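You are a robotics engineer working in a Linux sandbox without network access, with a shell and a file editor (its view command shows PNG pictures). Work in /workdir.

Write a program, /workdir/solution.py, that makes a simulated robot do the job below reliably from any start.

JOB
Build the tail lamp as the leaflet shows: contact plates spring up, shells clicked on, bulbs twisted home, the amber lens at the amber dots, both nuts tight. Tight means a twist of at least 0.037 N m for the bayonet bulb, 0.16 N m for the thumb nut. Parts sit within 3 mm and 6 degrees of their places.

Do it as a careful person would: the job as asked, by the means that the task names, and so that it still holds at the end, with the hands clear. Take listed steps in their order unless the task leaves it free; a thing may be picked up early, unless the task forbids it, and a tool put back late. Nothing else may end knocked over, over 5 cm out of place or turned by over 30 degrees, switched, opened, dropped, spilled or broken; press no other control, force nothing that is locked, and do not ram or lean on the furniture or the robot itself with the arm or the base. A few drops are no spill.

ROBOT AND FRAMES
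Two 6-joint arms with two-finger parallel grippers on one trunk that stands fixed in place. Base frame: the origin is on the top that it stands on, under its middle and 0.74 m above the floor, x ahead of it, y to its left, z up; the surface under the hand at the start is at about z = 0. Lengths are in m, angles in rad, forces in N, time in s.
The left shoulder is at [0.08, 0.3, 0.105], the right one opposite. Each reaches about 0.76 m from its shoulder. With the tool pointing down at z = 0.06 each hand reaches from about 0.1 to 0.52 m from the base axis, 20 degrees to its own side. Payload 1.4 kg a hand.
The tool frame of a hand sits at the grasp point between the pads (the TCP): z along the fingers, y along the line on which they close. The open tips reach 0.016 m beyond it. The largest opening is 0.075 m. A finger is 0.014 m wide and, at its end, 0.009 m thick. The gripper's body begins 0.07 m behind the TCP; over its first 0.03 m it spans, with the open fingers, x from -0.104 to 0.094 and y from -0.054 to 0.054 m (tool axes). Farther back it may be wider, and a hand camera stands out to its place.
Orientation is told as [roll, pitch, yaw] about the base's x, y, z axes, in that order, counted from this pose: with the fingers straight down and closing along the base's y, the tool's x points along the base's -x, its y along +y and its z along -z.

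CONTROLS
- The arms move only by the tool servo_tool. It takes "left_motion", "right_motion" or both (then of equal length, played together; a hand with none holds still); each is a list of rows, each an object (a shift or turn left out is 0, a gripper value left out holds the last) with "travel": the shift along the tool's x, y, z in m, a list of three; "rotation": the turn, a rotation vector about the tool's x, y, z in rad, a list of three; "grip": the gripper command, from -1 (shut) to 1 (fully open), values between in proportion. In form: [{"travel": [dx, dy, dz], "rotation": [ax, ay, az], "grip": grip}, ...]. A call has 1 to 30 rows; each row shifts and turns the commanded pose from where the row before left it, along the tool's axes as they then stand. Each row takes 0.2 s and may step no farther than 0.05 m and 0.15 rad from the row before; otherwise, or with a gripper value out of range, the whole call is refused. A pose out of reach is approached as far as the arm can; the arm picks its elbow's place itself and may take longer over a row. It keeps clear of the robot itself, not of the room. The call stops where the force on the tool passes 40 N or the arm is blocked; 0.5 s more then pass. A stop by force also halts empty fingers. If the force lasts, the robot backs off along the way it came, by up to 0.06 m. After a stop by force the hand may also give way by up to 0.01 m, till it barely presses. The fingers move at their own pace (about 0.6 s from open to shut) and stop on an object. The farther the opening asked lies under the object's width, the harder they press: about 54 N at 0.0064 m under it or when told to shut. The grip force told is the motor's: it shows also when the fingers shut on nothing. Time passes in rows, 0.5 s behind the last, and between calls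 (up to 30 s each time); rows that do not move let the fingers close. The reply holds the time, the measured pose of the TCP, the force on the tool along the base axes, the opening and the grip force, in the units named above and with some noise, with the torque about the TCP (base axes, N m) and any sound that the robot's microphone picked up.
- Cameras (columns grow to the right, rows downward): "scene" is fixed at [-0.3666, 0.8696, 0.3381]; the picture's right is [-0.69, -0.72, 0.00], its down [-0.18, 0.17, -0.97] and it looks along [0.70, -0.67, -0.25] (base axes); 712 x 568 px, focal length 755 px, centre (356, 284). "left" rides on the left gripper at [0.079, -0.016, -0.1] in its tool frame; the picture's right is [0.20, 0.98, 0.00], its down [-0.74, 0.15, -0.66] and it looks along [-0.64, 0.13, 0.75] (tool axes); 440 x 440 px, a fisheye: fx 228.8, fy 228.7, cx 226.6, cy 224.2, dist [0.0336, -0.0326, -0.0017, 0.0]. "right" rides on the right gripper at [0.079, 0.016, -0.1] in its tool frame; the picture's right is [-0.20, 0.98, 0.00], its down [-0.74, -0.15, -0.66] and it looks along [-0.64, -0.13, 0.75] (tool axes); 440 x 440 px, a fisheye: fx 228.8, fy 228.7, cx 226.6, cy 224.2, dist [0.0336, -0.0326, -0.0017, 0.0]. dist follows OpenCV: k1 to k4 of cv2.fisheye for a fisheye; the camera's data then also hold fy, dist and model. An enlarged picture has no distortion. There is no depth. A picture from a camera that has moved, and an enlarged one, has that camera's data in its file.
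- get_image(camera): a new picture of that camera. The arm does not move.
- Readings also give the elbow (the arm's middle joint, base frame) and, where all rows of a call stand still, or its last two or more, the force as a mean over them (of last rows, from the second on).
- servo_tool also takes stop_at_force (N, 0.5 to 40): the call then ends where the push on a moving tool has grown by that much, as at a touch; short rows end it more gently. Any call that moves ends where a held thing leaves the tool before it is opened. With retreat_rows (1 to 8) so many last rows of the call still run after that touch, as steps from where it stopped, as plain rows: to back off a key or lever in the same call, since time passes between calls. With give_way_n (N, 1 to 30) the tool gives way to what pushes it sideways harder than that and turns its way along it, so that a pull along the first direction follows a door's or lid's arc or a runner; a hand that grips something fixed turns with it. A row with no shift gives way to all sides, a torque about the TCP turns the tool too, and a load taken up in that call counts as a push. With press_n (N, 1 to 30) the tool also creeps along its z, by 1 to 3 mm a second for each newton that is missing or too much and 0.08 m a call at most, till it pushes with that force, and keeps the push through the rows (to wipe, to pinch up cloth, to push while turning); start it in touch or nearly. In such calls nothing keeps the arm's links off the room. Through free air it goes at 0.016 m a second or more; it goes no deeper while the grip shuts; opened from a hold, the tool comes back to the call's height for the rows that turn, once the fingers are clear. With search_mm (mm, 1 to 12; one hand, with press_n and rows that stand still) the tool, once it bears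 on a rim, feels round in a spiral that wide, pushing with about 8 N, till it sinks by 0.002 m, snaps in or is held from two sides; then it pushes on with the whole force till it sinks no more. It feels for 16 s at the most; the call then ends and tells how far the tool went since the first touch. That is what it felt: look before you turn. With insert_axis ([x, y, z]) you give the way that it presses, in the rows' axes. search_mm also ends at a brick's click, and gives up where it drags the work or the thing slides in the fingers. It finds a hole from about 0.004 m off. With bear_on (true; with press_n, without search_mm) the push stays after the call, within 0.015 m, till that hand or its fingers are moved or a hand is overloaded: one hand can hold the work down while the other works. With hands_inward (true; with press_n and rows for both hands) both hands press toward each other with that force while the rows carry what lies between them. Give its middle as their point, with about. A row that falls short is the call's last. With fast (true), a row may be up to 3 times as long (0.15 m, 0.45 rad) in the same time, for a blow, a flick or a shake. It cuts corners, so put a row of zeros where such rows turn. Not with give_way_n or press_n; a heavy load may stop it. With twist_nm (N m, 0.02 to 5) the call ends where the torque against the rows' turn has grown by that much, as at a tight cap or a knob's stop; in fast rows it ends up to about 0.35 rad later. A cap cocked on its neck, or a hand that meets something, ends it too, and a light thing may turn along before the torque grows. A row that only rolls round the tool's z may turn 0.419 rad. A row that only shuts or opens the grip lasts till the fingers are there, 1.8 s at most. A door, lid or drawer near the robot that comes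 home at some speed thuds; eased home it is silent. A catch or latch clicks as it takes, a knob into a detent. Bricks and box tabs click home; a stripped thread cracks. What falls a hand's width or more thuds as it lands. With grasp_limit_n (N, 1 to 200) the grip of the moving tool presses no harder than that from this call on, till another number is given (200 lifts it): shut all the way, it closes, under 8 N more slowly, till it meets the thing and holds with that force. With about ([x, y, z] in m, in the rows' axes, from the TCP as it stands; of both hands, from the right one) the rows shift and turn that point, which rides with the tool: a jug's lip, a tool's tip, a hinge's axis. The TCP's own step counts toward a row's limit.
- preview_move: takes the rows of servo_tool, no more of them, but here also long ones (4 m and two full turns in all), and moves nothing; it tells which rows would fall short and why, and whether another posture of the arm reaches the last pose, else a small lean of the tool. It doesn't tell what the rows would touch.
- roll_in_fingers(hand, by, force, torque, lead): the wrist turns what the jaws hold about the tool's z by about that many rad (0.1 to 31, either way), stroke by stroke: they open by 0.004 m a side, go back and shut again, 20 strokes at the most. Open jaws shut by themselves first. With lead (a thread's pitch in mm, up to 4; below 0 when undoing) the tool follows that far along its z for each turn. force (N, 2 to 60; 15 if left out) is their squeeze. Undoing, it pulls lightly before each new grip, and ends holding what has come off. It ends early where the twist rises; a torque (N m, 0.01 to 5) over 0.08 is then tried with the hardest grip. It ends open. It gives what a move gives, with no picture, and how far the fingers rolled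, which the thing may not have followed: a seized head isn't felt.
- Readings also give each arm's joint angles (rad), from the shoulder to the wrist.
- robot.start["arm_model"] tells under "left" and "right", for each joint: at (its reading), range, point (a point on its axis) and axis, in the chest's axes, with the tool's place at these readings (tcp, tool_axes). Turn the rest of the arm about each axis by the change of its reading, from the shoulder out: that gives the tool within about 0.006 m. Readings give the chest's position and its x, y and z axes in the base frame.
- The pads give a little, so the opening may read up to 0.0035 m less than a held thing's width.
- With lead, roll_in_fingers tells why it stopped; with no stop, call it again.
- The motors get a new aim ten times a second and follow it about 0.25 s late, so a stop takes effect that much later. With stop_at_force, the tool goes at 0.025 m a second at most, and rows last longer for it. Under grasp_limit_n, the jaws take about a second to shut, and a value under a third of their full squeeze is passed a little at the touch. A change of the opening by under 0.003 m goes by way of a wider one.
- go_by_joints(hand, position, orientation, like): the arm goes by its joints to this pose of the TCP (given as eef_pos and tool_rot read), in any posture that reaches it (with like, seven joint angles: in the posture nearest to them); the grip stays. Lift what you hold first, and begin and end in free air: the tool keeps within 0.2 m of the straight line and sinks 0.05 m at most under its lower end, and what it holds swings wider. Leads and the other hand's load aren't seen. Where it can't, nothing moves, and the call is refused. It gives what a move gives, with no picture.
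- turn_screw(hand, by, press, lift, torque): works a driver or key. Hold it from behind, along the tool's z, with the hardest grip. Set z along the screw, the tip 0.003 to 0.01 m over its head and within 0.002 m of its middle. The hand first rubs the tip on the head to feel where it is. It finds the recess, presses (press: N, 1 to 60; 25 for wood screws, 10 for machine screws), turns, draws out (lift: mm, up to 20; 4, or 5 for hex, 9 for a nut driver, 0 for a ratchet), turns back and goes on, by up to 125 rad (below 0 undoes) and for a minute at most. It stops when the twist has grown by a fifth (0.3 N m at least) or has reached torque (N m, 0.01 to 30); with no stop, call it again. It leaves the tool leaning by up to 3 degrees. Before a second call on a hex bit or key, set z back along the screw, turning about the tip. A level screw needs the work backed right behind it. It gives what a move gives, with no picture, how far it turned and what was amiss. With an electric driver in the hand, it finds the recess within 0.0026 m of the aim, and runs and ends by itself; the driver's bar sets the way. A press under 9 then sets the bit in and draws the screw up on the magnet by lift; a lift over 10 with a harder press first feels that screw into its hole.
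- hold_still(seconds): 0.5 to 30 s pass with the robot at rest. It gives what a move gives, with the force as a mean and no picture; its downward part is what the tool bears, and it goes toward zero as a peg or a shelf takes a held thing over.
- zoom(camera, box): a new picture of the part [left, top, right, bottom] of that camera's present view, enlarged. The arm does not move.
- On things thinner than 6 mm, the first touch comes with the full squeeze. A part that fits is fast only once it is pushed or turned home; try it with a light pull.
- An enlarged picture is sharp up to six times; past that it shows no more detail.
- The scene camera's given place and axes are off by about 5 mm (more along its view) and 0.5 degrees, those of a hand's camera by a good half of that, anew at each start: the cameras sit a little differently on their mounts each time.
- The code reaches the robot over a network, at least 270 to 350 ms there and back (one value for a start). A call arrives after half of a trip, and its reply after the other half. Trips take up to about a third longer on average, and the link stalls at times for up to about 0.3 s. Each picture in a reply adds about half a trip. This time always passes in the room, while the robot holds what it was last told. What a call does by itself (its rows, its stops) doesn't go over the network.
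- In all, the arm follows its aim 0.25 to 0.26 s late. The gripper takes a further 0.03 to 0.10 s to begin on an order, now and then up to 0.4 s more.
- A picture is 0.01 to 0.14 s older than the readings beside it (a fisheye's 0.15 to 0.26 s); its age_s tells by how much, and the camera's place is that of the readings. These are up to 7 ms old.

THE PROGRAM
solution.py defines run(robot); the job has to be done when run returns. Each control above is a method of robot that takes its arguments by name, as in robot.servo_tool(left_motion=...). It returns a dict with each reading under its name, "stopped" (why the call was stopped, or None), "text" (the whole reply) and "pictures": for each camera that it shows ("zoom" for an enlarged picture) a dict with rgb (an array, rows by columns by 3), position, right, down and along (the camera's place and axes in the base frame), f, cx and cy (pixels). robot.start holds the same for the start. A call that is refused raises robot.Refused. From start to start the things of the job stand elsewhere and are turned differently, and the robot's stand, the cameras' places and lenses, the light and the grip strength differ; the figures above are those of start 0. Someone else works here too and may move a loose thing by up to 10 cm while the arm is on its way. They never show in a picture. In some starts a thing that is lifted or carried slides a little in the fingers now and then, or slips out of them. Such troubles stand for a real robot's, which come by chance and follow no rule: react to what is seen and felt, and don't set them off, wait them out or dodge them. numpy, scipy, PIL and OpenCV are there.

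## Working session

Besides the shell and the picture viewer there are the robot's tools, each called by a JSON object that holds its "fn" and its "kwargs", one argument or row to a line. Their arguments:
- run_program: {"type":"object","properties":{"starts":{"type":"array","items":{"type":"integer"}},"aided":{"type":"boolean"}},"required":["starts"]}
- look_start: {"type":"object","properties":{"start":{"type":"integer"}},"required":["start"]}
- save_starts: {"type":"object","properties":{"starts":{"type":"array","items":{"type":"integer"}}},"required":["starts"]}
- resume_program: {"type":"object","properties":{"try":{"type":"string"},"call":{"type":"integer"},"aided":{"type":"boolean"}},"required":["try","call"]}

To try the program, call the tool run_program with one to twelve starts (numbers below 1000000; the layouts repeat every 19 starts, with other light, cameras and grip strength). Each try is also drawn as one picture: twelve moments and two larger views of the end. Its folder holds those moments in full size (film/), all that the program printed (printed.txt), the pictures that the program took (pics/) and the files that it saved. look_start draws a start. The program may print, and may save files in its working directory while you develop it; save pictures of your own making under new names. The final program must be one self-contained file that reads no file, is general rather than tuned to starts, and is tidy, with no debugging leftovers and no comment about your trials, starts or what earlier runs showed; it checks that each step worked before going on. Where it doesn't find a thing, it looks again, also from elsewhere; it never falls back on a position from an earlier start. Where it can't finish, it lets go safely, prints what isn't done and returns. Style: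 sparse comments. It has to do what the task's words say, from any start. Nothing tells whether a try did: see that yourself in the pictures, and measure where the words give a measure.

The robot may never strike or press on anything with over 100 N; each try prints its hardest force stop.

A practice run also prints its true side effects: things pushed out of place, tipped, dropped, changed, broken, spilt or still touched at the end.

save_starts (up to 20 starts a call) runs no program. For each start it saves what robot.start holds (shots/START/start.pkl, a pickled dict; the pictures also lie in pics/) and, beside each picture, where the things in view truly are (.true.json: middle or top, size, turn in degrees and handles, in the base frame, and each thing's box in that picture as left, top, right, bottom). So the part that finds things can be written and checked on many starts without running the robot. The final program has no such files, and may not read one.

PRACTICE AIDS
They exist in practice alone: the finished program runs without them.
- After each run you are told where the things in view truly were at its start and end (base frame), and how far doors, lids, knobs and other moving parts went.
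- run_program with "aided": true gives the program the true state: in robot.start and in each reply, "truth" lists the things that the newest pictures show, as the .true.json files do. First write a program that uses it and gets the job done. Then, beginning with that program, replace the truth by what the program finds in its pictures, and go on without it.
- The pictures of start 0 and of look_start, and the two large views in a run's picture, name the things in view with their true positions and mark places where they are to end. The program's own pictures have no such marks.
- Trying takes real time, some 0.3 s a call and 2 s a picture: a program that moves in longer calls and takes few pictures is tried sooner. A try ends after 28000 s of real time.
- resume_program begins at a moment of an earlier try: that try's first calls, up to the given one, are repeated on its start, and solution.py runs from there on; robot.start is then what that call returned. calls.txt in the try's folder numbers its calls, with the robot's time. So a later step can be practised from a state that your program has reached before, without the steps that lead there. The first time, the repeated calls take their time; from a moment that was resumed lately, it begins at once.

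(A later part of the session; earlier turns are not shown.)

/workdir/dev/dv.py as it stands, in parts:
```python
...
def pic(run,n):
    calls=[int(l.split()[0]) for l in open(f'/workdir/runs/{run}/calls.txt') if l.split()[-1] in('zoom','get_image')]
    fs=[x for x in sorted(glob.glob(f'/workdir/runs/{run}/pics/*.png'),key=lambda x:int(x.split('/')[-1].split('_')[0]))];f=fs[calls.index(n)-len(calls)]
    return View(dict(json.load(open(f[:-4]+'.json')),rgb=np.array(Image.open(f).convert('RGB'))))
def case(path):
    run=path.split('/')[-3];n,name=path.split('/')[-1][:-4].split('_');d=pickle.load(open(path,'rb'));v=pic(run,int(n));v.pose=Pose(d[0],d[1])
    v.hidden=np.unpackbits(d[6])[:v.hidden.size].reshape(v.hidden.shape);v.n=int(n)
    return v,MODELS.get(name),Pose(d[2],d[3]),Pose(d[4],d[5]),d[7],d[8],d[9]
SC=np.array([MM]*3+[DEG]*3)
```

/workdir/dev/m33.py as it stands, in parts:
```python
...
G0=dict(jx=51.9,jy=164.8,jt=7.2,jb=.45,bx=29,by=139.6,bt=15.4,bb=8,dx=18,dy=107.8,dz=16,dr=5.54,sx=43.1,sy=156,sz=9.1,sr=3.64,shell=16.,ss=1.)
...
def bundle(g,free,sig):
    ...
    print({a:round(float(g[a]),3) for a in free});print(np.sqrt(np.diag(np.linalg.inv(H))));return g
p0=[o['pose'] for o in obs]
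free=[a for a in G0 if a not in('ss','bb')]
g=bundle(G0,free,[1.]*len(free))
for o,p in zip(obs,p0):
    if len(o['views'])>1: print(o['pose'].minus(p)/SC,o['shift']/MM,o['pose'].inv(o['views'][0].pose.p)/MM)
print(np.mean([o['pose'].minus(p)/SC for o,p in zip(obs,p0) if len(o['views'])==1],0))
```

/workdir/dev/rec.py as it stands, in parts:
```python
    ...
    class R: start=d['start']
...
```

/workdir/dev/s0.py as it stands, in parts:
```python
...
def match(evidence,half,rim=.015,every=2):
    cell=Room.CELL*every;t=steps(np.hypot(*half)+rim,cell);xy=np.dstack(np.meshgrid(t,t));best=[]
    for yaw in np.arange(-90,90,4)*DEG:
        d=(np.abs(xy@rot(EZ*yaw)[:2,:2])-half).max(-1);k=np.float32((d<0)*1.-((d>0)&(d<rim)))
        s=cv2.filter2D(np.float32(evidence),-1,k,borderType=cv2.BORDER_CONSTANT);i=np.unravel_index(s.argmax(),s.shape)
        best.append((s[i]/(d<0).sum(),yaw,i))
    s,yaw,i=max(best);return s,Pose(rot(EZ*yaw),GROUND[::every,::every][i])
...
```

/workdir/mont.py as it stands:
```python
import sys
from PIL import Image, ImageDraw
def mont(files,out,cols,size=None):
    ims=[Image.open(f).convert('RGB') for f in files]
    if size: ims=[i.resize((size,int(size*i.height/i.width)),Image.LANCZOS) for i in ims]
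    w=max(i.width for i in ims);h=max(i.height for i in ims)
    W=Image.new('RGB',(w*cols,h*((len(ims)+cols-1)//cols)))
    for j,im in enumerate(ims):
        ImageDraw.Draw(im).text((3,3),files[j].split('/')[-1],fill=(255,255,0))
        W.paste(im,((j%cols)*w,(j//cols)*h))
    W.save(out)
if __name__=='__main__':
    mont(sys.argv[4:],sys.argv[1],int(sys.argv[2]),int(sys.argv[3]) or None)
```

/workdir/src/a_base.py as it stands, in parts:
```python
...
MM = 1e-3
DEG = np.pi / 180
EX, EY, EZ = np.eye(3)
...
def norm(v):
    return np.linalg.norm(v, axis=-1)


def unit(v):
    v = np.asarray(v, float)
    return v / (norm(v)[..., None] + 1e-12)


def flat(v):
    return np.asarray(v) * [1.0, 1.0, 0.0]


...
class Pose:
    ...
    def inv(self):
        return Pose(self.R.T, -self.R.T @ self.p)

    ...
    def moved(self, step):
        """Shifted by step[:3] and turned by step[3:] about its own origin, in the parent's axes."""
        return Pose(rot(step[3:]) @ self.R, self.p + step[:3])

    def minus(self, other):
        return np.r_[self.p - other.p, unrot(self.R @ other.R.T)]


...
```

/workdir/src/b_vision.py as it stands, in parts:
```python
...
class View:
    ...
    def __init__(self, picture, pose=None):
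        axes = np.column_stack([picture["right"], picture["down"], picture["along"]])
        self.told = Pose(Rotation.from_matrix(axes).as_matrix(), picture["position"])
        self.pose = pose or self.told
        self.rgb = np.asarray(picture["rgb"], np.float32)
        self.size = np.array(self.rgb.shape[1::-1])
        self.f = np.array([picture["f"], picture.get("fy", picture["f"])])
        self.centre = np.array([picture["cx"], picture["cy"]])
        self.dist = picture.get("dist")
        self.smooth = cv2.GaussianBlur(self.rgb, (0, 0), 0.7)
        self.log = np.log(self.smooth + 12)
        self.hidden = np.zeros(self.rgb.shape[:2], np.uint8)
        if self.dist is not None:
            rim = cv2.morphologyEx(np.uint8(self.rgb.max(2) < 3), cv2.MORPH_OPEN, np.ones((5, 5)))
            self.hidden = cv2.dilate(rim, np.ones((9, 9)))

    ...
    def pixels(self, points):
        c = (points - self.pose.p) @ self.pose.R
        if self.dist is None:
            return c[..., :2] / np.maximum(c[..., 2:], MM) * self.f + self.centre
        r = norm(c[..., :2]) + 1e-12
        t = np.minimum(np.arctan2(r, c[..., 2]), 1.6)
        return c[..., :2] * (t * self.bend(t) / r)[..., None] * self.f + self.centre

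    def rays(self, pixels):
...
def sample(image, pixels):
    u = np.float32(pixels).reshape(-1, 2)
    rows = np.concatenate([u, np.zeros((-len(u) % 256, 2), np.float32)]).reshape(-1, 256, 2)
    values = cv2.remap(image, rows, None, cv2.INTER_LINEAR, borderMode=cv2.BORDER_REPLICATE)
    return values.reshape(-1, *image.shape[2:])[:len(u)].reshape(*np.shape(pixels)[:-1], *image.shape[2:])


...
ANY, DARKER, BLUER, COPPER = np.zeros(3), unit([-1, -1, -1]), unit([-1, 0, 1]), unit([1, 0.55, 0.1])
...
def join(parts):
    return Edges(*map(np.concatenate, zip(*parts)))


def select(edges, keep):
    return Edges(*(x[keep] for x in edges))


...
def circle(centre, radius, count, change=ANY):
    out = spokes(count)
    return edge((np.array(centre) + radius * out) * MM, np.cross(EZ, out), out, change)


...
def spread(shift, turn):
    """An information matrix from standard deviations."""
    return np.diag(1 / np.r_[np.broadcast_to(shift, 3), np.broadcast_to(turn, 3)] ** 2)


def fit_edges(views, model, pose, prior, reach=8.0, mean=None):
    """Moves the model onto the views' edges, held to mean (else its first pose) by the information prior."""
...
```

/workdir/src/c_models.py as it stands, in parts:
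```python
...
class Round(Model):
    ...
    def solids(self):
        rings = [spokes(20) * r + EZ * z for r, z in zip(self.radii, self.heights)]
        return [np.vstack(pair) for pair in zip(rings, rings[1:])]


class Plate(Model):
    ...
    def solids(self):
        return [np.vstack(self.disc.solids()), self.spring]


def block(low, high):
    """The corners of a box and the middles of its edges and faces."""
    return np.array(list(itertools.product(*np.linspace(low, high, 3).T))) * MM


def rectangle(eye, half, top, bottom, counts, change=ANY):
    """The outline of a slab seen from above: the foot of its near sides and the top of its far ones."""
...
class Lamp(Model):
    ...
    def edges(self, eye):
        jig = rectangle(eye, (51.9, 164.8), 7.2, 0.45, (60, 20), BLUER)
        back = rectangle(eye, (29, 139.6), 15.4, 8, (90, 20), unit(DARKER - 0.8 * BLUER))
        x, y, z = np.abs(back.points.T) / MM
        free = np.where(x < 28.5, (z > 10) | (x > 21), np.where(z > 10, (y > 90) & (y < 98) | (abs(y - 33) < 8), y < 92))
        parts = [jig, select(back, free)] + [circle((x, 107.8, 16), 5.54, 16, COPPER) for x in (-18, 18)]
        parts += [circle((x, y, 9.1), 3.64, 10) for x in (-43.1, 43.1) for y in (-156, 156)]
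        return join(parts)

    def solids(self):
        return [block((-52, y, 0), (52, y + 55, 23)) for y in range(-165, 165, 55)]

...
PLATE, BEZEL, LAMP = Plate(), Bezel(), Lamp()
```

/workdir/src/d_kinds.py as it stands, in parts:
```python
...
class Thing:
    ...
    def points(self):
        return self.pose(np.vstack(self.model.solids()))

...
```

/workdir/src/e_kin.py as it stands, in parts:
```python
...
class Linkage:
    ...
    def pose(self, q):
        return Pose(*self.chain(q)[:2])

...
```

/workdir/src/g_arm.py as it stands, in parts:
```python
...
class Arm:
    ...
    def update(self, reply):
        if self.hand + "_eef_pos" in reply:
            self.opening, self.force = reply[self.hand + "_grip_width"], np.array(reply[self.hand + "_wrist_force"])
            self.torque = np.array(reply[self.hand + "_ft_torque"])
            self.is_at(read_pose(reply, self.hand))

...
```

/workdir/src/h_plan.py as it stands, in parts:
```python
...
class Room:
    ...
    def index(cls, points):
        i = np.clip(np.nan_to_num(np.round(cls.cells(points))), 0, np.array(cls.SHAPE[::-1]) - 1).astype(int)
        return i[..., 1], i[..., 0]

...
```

View /tmp/a.png

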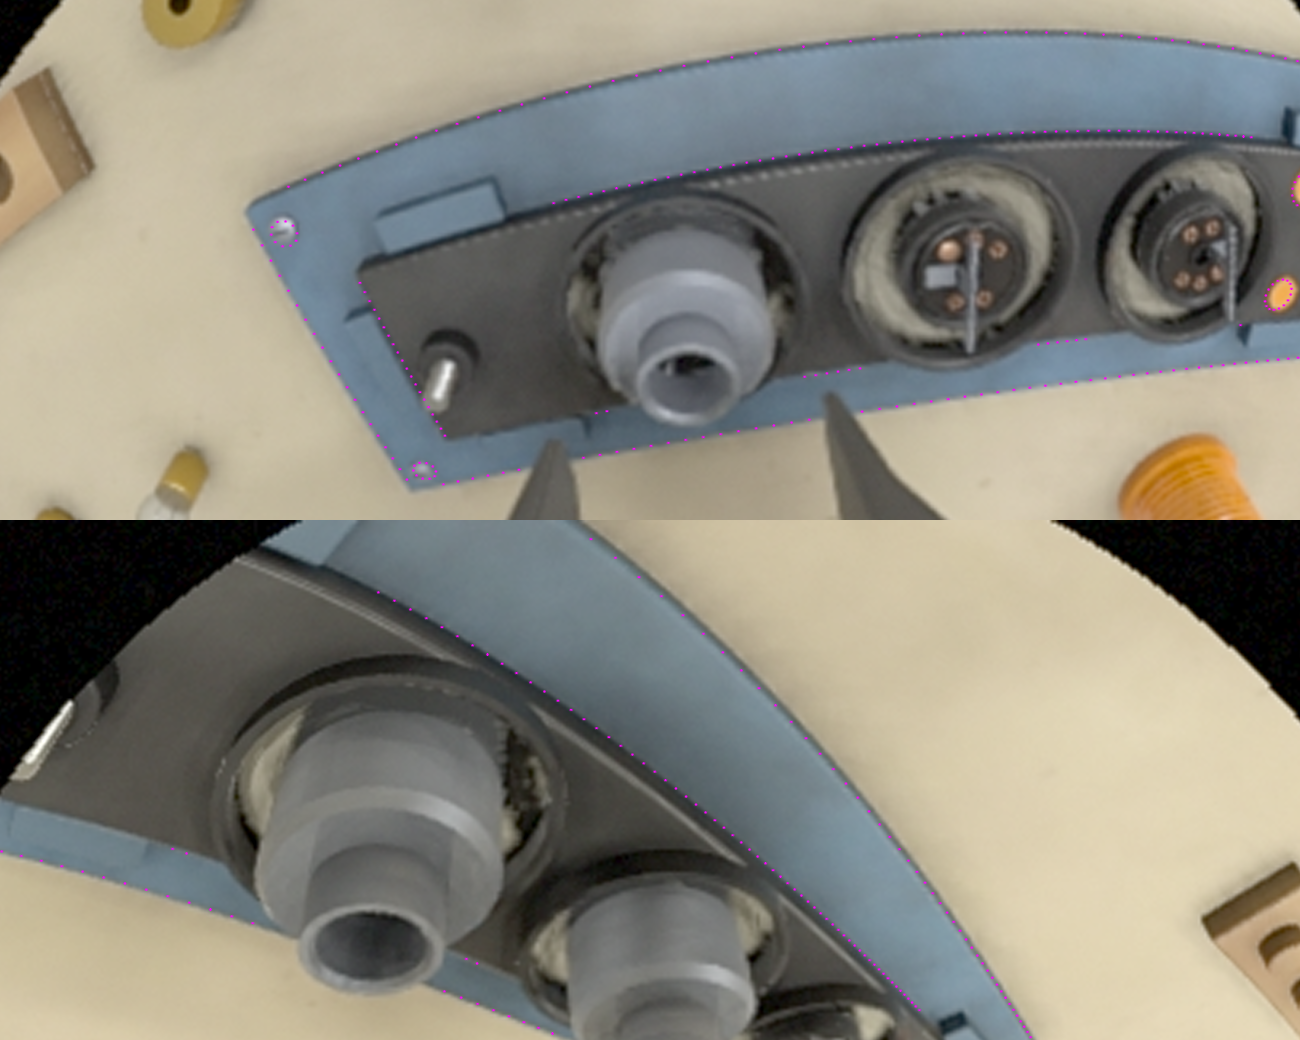

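```bash
cd /workdir; python3 - <<'EOF'
s=open('dev/m33.py').read()
s=s[:s.index("p0=[o")]+'''
p0=[o['pose'] for o in obs]
free=list(G0);G0.update(jy=165,sy=156,dy=108,by=140,jx=52,dz=16,shell=16)
sig=dict({a:1. for a in free},jy=.05,sy=.02,dy=.02,by=.1,ss=.02,dz=.1,shell=.02)
g=bundle(G0,free,[sig[a] for a in free])
for o,p in zip(obs,p0):
    if len(o['views'])>1: print(o['pose'].minus(p)/SC,o['shift']/MM,o['pose'].inv(o['views'][0].pose.p)/MM)
print(np.mean([o['pose'].minus(p)/SC for o,p in zip(obs,p0) if len(o['views'])==1],0))
pickle.dump(g,open('/tmp/g.pkl','wb'))
'''
open('dev/m33.py','w').write(s)
EOF
time python3 dev/m33.py
```

```text
{'jx': 51.644, 'jy': 164.9, 'jt': 5.897, 'jb': 2.275, 'bx': 28.598, 'by': 140.224, 'bt': 13.92, 'bb': 8.709, 'dx': 18.001, 'dy': 107.999, 'dz': 15.696, 'dr': 5.844, 'sx': 43.102, 'sy': 156.008, 'sz': 7.957, 'sr': 3.24, 'shell': 16.013, 'ss': 0.986}
[0.04 0.04 0.09 0.22 0.05 0.06 0.1  0.14 0.04 0.02 0.07 0.03 0.05 0.02 0.1  0.04 0.02 0.  ]
[-0.36  0.08  2.06  0.16 -1.37  0.04] [ 0.58 -0.53  0.  ] [ -11.46 -147.11  175.23]
[-1.27 -0.83  1.37 -0.13 -1.27 -0.22] [ 0.58 -0.14  0.  ] [ -74.15 -104.53  115.29]
[-0.77  0.2   0.55 -0.18 -1.39 -0.18] [ 0.54 -0.22  0.  ] [-92.   138.07 116.2 ]
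[-0.41  0.21  1.54 -0.19 -0.86  0.04] [ 0.49 -0.07  0.  ] [-49.85 -39.27 173.51]
[-0.53 -0.08  1.87  0.02 -0.54 -0.05] [0.24 0.18 0.  ] [-54.44  27.58 170.86]
[-0.51 -0.2   1.34 -0.08 -1.08 -0.13] [0.68 0.31 0.  ] [-52.39  98.65 171.41]
[-0.53  0.24  1.68 -0.2  -1.01  0.01] [-0.01  0.05  0.  ] [-64.91 -23.61 171.66]
[-0.61 -0.19  1.47  0.02 -1.17  0.03] [-0.03  0.08  0.  ] [-74.71 -16.69 173.08]
[-1.06 -0.81  1.54  0.3  -1.04  0.07] [0.22 0.69 0.  ] [-93.45  50.52 161.  ]
[-0.8   0.18  1.38 -0.11 -1.16 -0.04] [0.01 0.22 0.  ] [-89.14 -52.8  164.69]
[-0.68  0.12  1.11 -0.18 -1.06 -0.1 ] [0.58 0.17 0.  ] [-79.78  63.91 149.57]
[-1.1  -0.6   1.02  0.24 -1.32  0.04] [0.09 0.12 0.  ] [-117.66   46.66  128.12]
[-0.75 -0.3   1.37  0.01 -0.92  0.02]
real	1m14.201s
user	1m13.717s
sys	0m0.621s
```

```bash
cd /workdir; cat > /tmp/v.py <<'EOF'
exec(open('dev/dv.py').read())
import re
for run in sorted(glob.glob('runs/023_*')):
    for l in open(run+'/log.txt'):
        m=re.match(r'(\d+) >> LEFT (socket_shell|bezel|red_lens) (\S+)',l)
        if m and m[3]=='0':
            n=int(m[1]);r=run.split('/')[1];a=pic(r,n-1);b=pic(r,n)
            g=np.dstack(np.meshgrid(np.arange(b.size[0]),np.arange(b.size[1]))).astype(float)
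            w=sample(a.rgb.mean(2),a.pixels(b.pose.p+b.rays(g)));k=b.f[0]/a.f[0]
            t=cv2.GaussianBlur(b.rgb.mean(2),(0,0),.5*k)
            c,W=cv2.findTransformECC(t,np.float32(w),np.eye(2,3,dtype=np.float32),cv2.MOTION_AFFINE,(3,60,1e-6),None,5)
            print(r,m[2],'k %.1f cc %.3f'%(k,c),(W[:,:2]-np.eye(2)).ravel()*100,'shift full px',(W@np.r_[b.size/2,1]-b.size/2)/k,b.told.minus(a.told)/SC)
EOF
python3 /tmp/v.py
```

```text
023_start12 socket_shell k 4.1 cc 0.976 [ 0.61 -0.85  0.79 -0.48] shift full px [ 0.22 -0.96] [0. 0. 0. 0. 0. 0.]
023_start12 red_lens k 2.1 cc 0.992 [ 0.34  0.14 -0.09  0.22] shift full px [-0.5  -0.72] [ 0.   0.1  0.1  0.  -0.   0. ]
023_start12 bezel k 0.6 cc 0.641 [-1.23 -1.01 -1.15 -0.83] shift full px [2.75 2.3 ] [-0.1  0.   0.1  0.   0.  -0. ]
023_start3 socket_shell k 4.6 cc 0.956 [ 0.24 -0.12  0.15 -0.04] shift full px [-0.52 -0.81] [ 0.  0.  0.  0.  0. -0.]
023_start3 red_lens k 3.8 cc 0.947 [ 0.29 -0.3  -0.52  0.12] shift full px [-0.28  0.16] [ 0.1  -0.1   0.2  -0.02 -0.03 -0.  ]
023_start6 socket_shell k 4.8 cc 0.945 [ 0.62 -1.66  0.96 -0.72] shift full px [-0.34 -0.3 ] [ 0.    0.1   0.   -0.   -0.01  0.  ]
023_start6 red_lens k 3.1 cc 0.977 [-0.13  0.16  0.5  -0.14] shift full px [-0.54  0.03] [ 0.    0.    0.1   0.   -0.01  0.  ]
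023_start6 bezel k 0.6 cc 0.603 [-1.47  0.52  1.16 -2.32] shift full px [-2.34  4.35] [ 0.    0.    0.   -0.01 -0.    0.  ]
023_start7 socket_shell k 4.2 cc 0.924 [ 0.26 -0.78 -1.1  -0.14] shift full px [-0.94 -0.78] [0.  0.  0.1 0.  0.  0. ]
```

```bash
cd /workdir; sed -i 's/self.centre = np.array(\[picture\["cx"\], picture\["cy"\]\])/self.centre = np.array([picture["cx"], picture["cy"]]) - 0.5/' src/b_vision.py; grep -n 'self.centre =' src/b_vision.py; time python3 dev/m33.py
```

```text
13:        self.centre = np.array([picture["cx"], picture["cy"]]) - 0.5
{'jx': 51.588, 'jy': 164.899, 'jt': 6.23, 'jb': 2.482, 'bx': 28.542, 'by': 140.211, 'bt': 14.255, 'bb': 8.913, 'dx': 17.991, 'dy': 108.004, 'dz': 15.933, 'dr': 5.84, 'sx': 43.032, 'sy': 156.006, 'sz': 8.302, 'sr': 3.203, 'shell': 16.003, 'ss': 0.987}
[0.04 0.04 0.09 0.22 0.05 0.06 0.1  0.14 0.04 0.02 0.07 0.03 0.05 0.02 0.09 0.04 0.02 0.  ]
[-0.77  0.53  2.18  0.28 -1.3   0.13] [ 0.82 -0.8   0.  ] [ -11.49 -147.17  175.38]
[-1.44 -0.8   1.5  -0.06 -1.18 -0.16] [ 0.59 -0.14  0.  ] [ -74.27 -104.34  115.15]
[-0.2   0.35  0.5  -0.17 -1.55 -0.02] [ 0.47 -0.43  0.  ] [-91.83 138.19 116.49]
[ 0.09  0.25  1.45 -0.17 -1.12  0.01] [ 0.37 -0.11  0.  ] [-49.53 -39.27 173.85]
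[ 0.01 -0.02  1.55 -0.   -1.09 -0.02] [ 0.29 -0.04  0.  ] [-53.3   27.49 171.71]
[ 0.07 -0.08  1.2  -0.1  -1.41 -0.05] [0.61 0.15 0.  ] [-51.82  98.57 171.88]
[-0.07  0.27  1.63 -0.16 -1.33 -0.  ] [-0.05  0.03  0.  ] [-64.4  -23.52 172.11]
[-0.36  0.15  1.41  0.19 -1.35  0.11] [-0.1  -0.05  0.  ] [-74.45 -16.4  173.42]
[-0.7  -0.51  1.39  0.45 -1.16  0.22] [0.17 0.57 0.  ] [-93.33  50.87 161.23]
[-0.45  0.37  1.4   0.03 -1.38  0.  ] [-0.09  0.17  0.  ] [-88.89 -52.55 165.14]
[-0.15  0.03  0.95 -0.2  -1.49 -0.01] [0.64 0.15 0.  ] [-79.07  64.08 150.36]
[-0.7  -0.28  0.97  0.3  -1.43  0.18] [ 0.05 -0.07  0.  ] [-117.7    46.77  128.37]
[-0.63  0.01  1.49  0.06 -1.06 -0.02]
real	1m12.849s
user	1m12.404s
sys	0m0.544s
```

```bash
cd /workdir; python3 - <<'EOF'
s=open('src/c_models.py').read()
old=s[s.index("        jig = rectangle(eye, (51.9"):s.index("        return join(parts)\n\n    def solids(self):\n        return [block((-52, y, 0)")]
new='''        jig = rectangle(eye, (51.6, 164.9), 6.2, 2.5, (60, 20), BLUER)
        back = rectangle(eye, (28.55, 140.2), 14.25, 8.9, (90, 20), unit(DARKER - 0.8 * BLUER))
        x, y, z = np.abs(back.points.T) / MM
        free = np.where(x < 28, (z > 10) | (x > 21), np.where(z > 10, (y > 90) & (y < 98) | (abs(y - 33) < 8), y < 92))
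        parts = [jig, select(back, free)] + [circle((x, 108, 16), 5.84, 16, COPPER) for x in (-18, 18)]
        parts += [circle((x, y, 8.3), 3.2, 10) for x in (-43, 43) for y in (-156, 156)]
'''
open('src/c_models.py','w').write(s.replace(old,new))
EOF
cat > dev/m34.py <<'EOF'
exec(open('dev/dv.py').read())
import re,collections,os
NM=dict(plate='Plate',shell='shell',bulb='bulb',lens='lens',nut='nut',bezel='Bezel');R=collections.defaultdict(list)
for run in sorted(glob.glob(f'runs/{sys.argv[1]}_*')):
    stuck=False
    for l in open(run+'/log.txt'):
        if 'STUCK' in l or 'FAILED' in l: stuck=True
        if '## take' in l: stuck=False
        m=re.match(r'(\d+) >> (look|LEFT) (\S+) (\S+) (\S) est \[(.*?)\] tilt (\S+) toolx \[(.*?)\] true (.+)',l)
        if not m or len(m[9].split())<5 or (stuck and m[2]=='look'): continue
        n=int(m[1]);k=m[3].split('_')[-1];t=np.array(m[9].split(),float)
        if k=='bezel' and m[2]=='look' or not os.path.exists(f'{run}/fit/{n-1:03d}_Lamp.pkl') or '7'==run[-1] and n>400 or t[4]>4: continue
        a=case(f'{run}/fit/{n-1:03d}_Lamp.pkl');b=case(f'{run}/fit/{n:03d}_{NM[k]}.pkl');b[0].pose=a[0].pose
        lamp=a[2].moved(np.array([-.4,0,1.4,0,-1.2,0])*SC)
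        lamp=fit_edges([a[0]],LAMP,lamp,spread(3*MM,.4*DEG),4).pose
        f=fit_edges([b[0]],b[1],b[2],spread(5*MM,3*DEG),8);p=lamp.inv@f.pose;eye=lamp.inv(a[0].pose.p)
        mid=p(EZ*b[1].height/2);true=np.array([t[0],t[1]+float(m[4]),t[2]+b[1].height/MM/2+np.radians(t[4])*b[1].radius/MM*(.6 if k=='bulb' else .8)])*MM
        s=unit(eye-true);side=unit(np.cross(EZ,s));d=mid-true;h=unit(flat(s))
        R[k,m[2]].append([d@s/norm(eye-true)*100,d@side/MM,d@np.cross(s,side)/MM,*d/MM,p.z@h/DEG,p.z@side/DEG,t[4],f.share])
print('nearer% side up | X Y Z | tilt-to-eye tilt-side true-tilt share')
for k,v in sorted(R.items()): v=np.array(v);print(k,len(v),np.median(v,0),'sd',v.std(0)[:8].round(1))
EOF
time python3 dev/m34.py 023
```

```text
nearer% side up | X Y Z | tilt-to-eye tilt-side true-tilt share
('bezel', 'LEFT') 2 [ 0.71 -0.75  0.32  0.75  0.3   1.01  0.06 -0.95  0.    0.67] sd [0.1 0.8 0.2 0.7 0.9 0.1 0.4 0.3]
('bulb', 'LEFT') 10 [-0.52 -0.02  1.    1.36 -0.08 -0.49  0.52  0.12  0.    0.63] sd [0.5 0.8 0.4 0.4 0.6 0.9 1.3 1.1]
('bulb', 'look') 22 [-0.22  0.35  0.51  0.28  0.59 -0.06  0.33  0.31  1.5   0.67] sd [1.7 1.1 1.3 1.5 1.7 1.8 1.3 1.6]
('lens', 'LEFT') 9 [ 0.81  0.35 -0.61 -0.43 -0.04  0.74 -0.32 -0.26  0.    0.56] sd [0.9 0.7 0.8 1.2 0.8 1.4 1.  0.8]
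('lens', 'look') 18 [ 0.4   0.04 -0.41  0.26  0.27 -0.02 -0.64 -0.53  1.    0.68] sd [1.7 0.4 0.8 1.2 1.  2.  1.1 1.3]
('nut', 'look') 6 [-1.8  -1.27 -1.79 -0.75 -0.96 -3.22  0.43  1.22  3.5   0.73] sd [0.8 0.7 0.5 0.4 1.2 0.7 0.7 0.4]
('plate', 'LEFT') 11 [-2.38 -0.13  0.49  1.97 -0.21 -2.99 -0.4   0.13  0.    0.34] sd [1.7 0.8 0.8 1.3 0.9 2.5 1.1 1.1]
('plate', 'look') 24 [-2.47 -0.17 -0.29  1.7  -0.28 -2.74 -1.22  0.45  1.    0.35] sd [1.5 1.6 1.4 1.2 1.6 2.  1.8 0.9]
('shell', 'LEFT') 12 [-1.46  0.01 -0.27  1.13 -0.06 -1.78  0.27  0.08  0.    0.84] sd [0.6 0.8 0.6 0.9 0.6 0.7 1.  0.7]
('shell', 'look') 24 [-1.28 -0.15 -1.13  0.37 -0.12 -1.81 -0.94 -0.07  1.    0.9 ] sd [1.  0.8 0.7 1.1 0.9 1.  1.1 1. ]
real	0m27.680s
user	0m27.143s
sys	0m0.383s
```

```bash
cd /workdir; ls runs/023_start6/fit | grep -E '^5[5-7].*nut' | tr '\n' ' '; python3 mont.py /tmp/a.png 4 330 runs/023_start12/fit/{604,609,612,679}_nut.jpg runs/023_start12/fit/{261,359,369}_bulb.jpg runs/023_start12/fit/572_Bezel.jpg 2>&1 | tail -1; ls runs/023_start12/fit | grep -E '^(59[6-9]|60[0-9])' | tr '\n' ' '
```

```text
550_nut.jpg 550_nut.pkl 552_nut.jpg 552_nut.pkl 554_nut.jpg 554_nut.pkl 560_nut.jpg 560_nut.pkl 564_nut.jpg 564_nut.pkl 567_nut.jpg 567_nut.pkl FileNotFoundError: [Errno 2] No such file or directory: 'runs/023_start12/fit/604_nut.jpg'
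596_bulb.jpg 596_bulb.pkl 596_nut.jpg 596_nut.pkl 598_nut.jpg 598_nut.pkl 600_nut.jpg 600_nut.pkl 605_nut.jpg 605_nut.pkl 608_Lamp.jpg 608_Lamp.pkl 609_nut.jpg 609_nut.pkl 
```

```bash
cd /workdir; python3 mont.py /tmp/a.png 4 350 runs/023_start12/fit/{600,605,612,679}_nut.jpg runs/023_start12/fit/{261,359,369}_bulb.jpg runs/023_start12/fit/572_Bezel.jpg 2>&1 | tail -1
```

```text
(no output)
```

View /tmp/a.png

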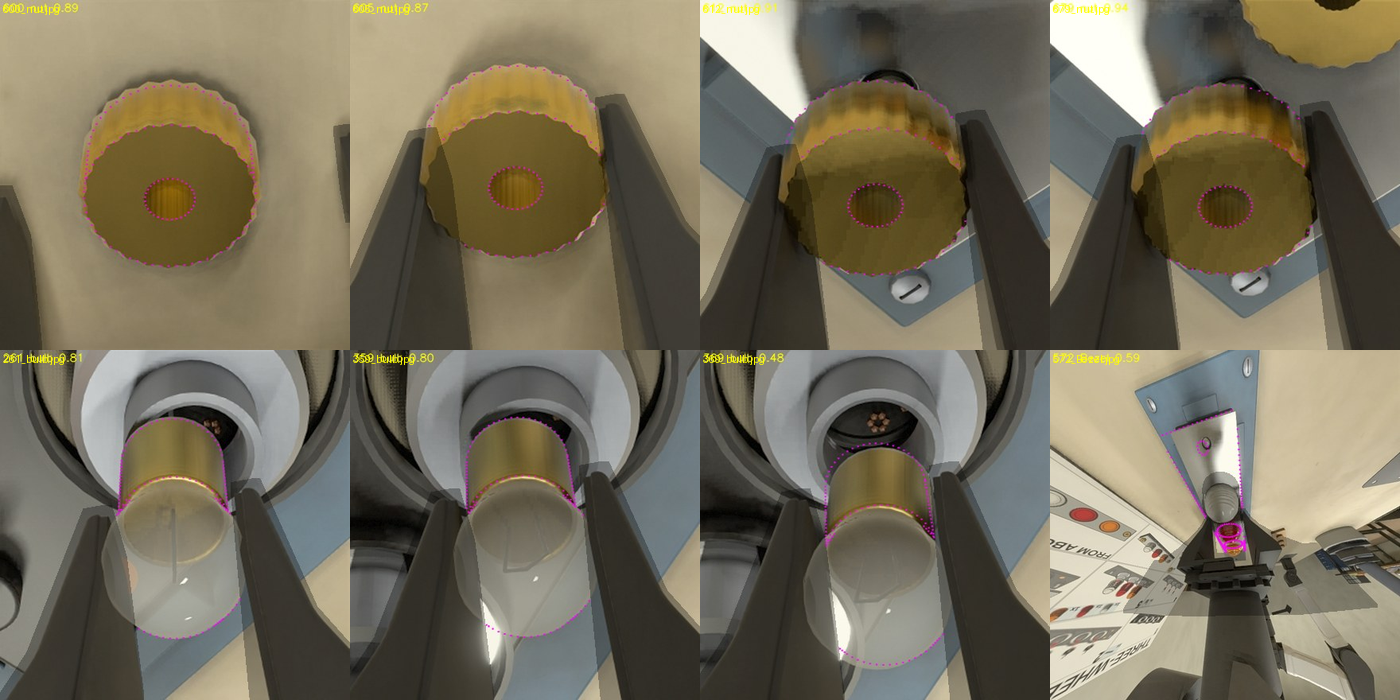

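```bash
cd /workdir; grep -h search_mm runs/023_*/log.txt | sed -e "s/'insert_axis.*\], //" | cut -c1-420; grep -h -o "heard: [a-z, ]*" runs/023_*/log.txt | sort | uniq -c; grep -n "pop" runs/023_*/log.txt | cut -c1-200
```

```text
547   servo r 8 t1092 [ 354.8 -281.2   45.5] F [-5  1  6] w44.3 {'press_n': 4, 'search_mm': 3}  ['the right tool went since the first touch: [0.0001, 0.0001, -0.0009]']
88   servo l 8 t208 [259.1  80.1  40.9] F [ 4 -5  9] w0.3 {'press_n': 4, 'search_mm': 3}  ['the left tool went since the first touch: [0.0017, -0.0012, -0.0031]']
207   servo l 8 t453 [262.6  79.1  39.4] F [ 4 -4  5] w36.2 {'press_n': 10, 'search_mm': 3} stopped in row 7 (left hand): it sank and bears again, or is held from two sides; the commanded pose is now the measured one ['the left tool went since the first touch: [-0.0001, -0.0002, -0.0009]', 'heard: snap', 'stopped in row 7 (left hand): it sank and bears again, or is held from two sides; the commanded pose is now the m
257   servo l 8 t555 [262.6 143.4  40.9] F [ 5 -4  4] w36.1 {'press_n': 10, 'search_mm': 3} stopped in row 8 (left hand): it sank and bears again, or is held from two sides; the commanded pose is now the measured one ['the left tool went since the first touch: [0.0015, -0.0034, -0.007]', 'heard: snap', 'stopped in row 8 (left hand): it sank and bears again, or is held from two sides; the commanded pose is now the mea
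604   servo r 8 t1222 [268.1 116.8  53.1] F [-3 -8  8] w57.1 {'press_n': 4, 'search_mm': 3}  ['the right tool went since the first touch: [0.0, 0.0007, -0.0004]']
613   servo r 8 t1252 [272.5 115.7  53.2] F [1 8 7] w57.1 {'press_n': 4, 'search_mm': 5}  ['the right tool went since the first touch: [0.0017, 0.0003, -0.0003]']
185   servo r 8 t393 [ 327.6 -308.8   40.6] F [-5 -1  2] w35.8 {'press_n': 10, 'search_mm': 3} stopped in row 7 (right hand): it sank and bears again, or is held from two sides; the commanded pose is now the measured one ['the right tool went since the first touch: [-0.0004, 0.0002, -0.0008]', 'heard: snap', 'stopped in row 7 (right hand): it sank and bears again, or is held from two sides; the commanded pose is now 
234   servo r 8 t494 [ 327.4 -243.7   41.9] F [-2 -2  2] w35.9 {'press_n': 10, 'search_mm': 3} stopped in row 8 (right hand): it sank and bears again, or is held from two sides; the commanded pose is now the measured one ['the right tool went since the first touch: [0.003, -0.0001, -0.0071]', 'heard: snap', 'stopped in row 8 (right hand): it sank and bears again, or is held from two sides; the commanded pose is now t
      1 heard: pop
     12 heard: snap
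runs/023_start6/log.txt:752:580   servo l 7 t1092 [356.1 322.7  64.5] F [ 6 -1  4] w22.7   ['heard: pop']
```

```bash
cd /workdir && ls && wc -l src/*.py
```

```text
__pycache__
dev
lg.sh
mk.sh
mont.py
old
pics
runs
shots
solution.py
src
start0
tab.py
   99 src/a_base.py
  223 src/b_vision.py
  197 src/c_models.py
   82 src/d_kinds.py
   65 src/e_kin.py
   79 src/f_belief.py
  234 src/g_arm.py
  156 src/h_plan.py
   97 src/i_cell.py
  210 src/j_survey.py
  130 src/k_examine.py
   51 src/l_handle.py
  104 src/m_fit.py
   83 src/n_job.py
 1810 total
```

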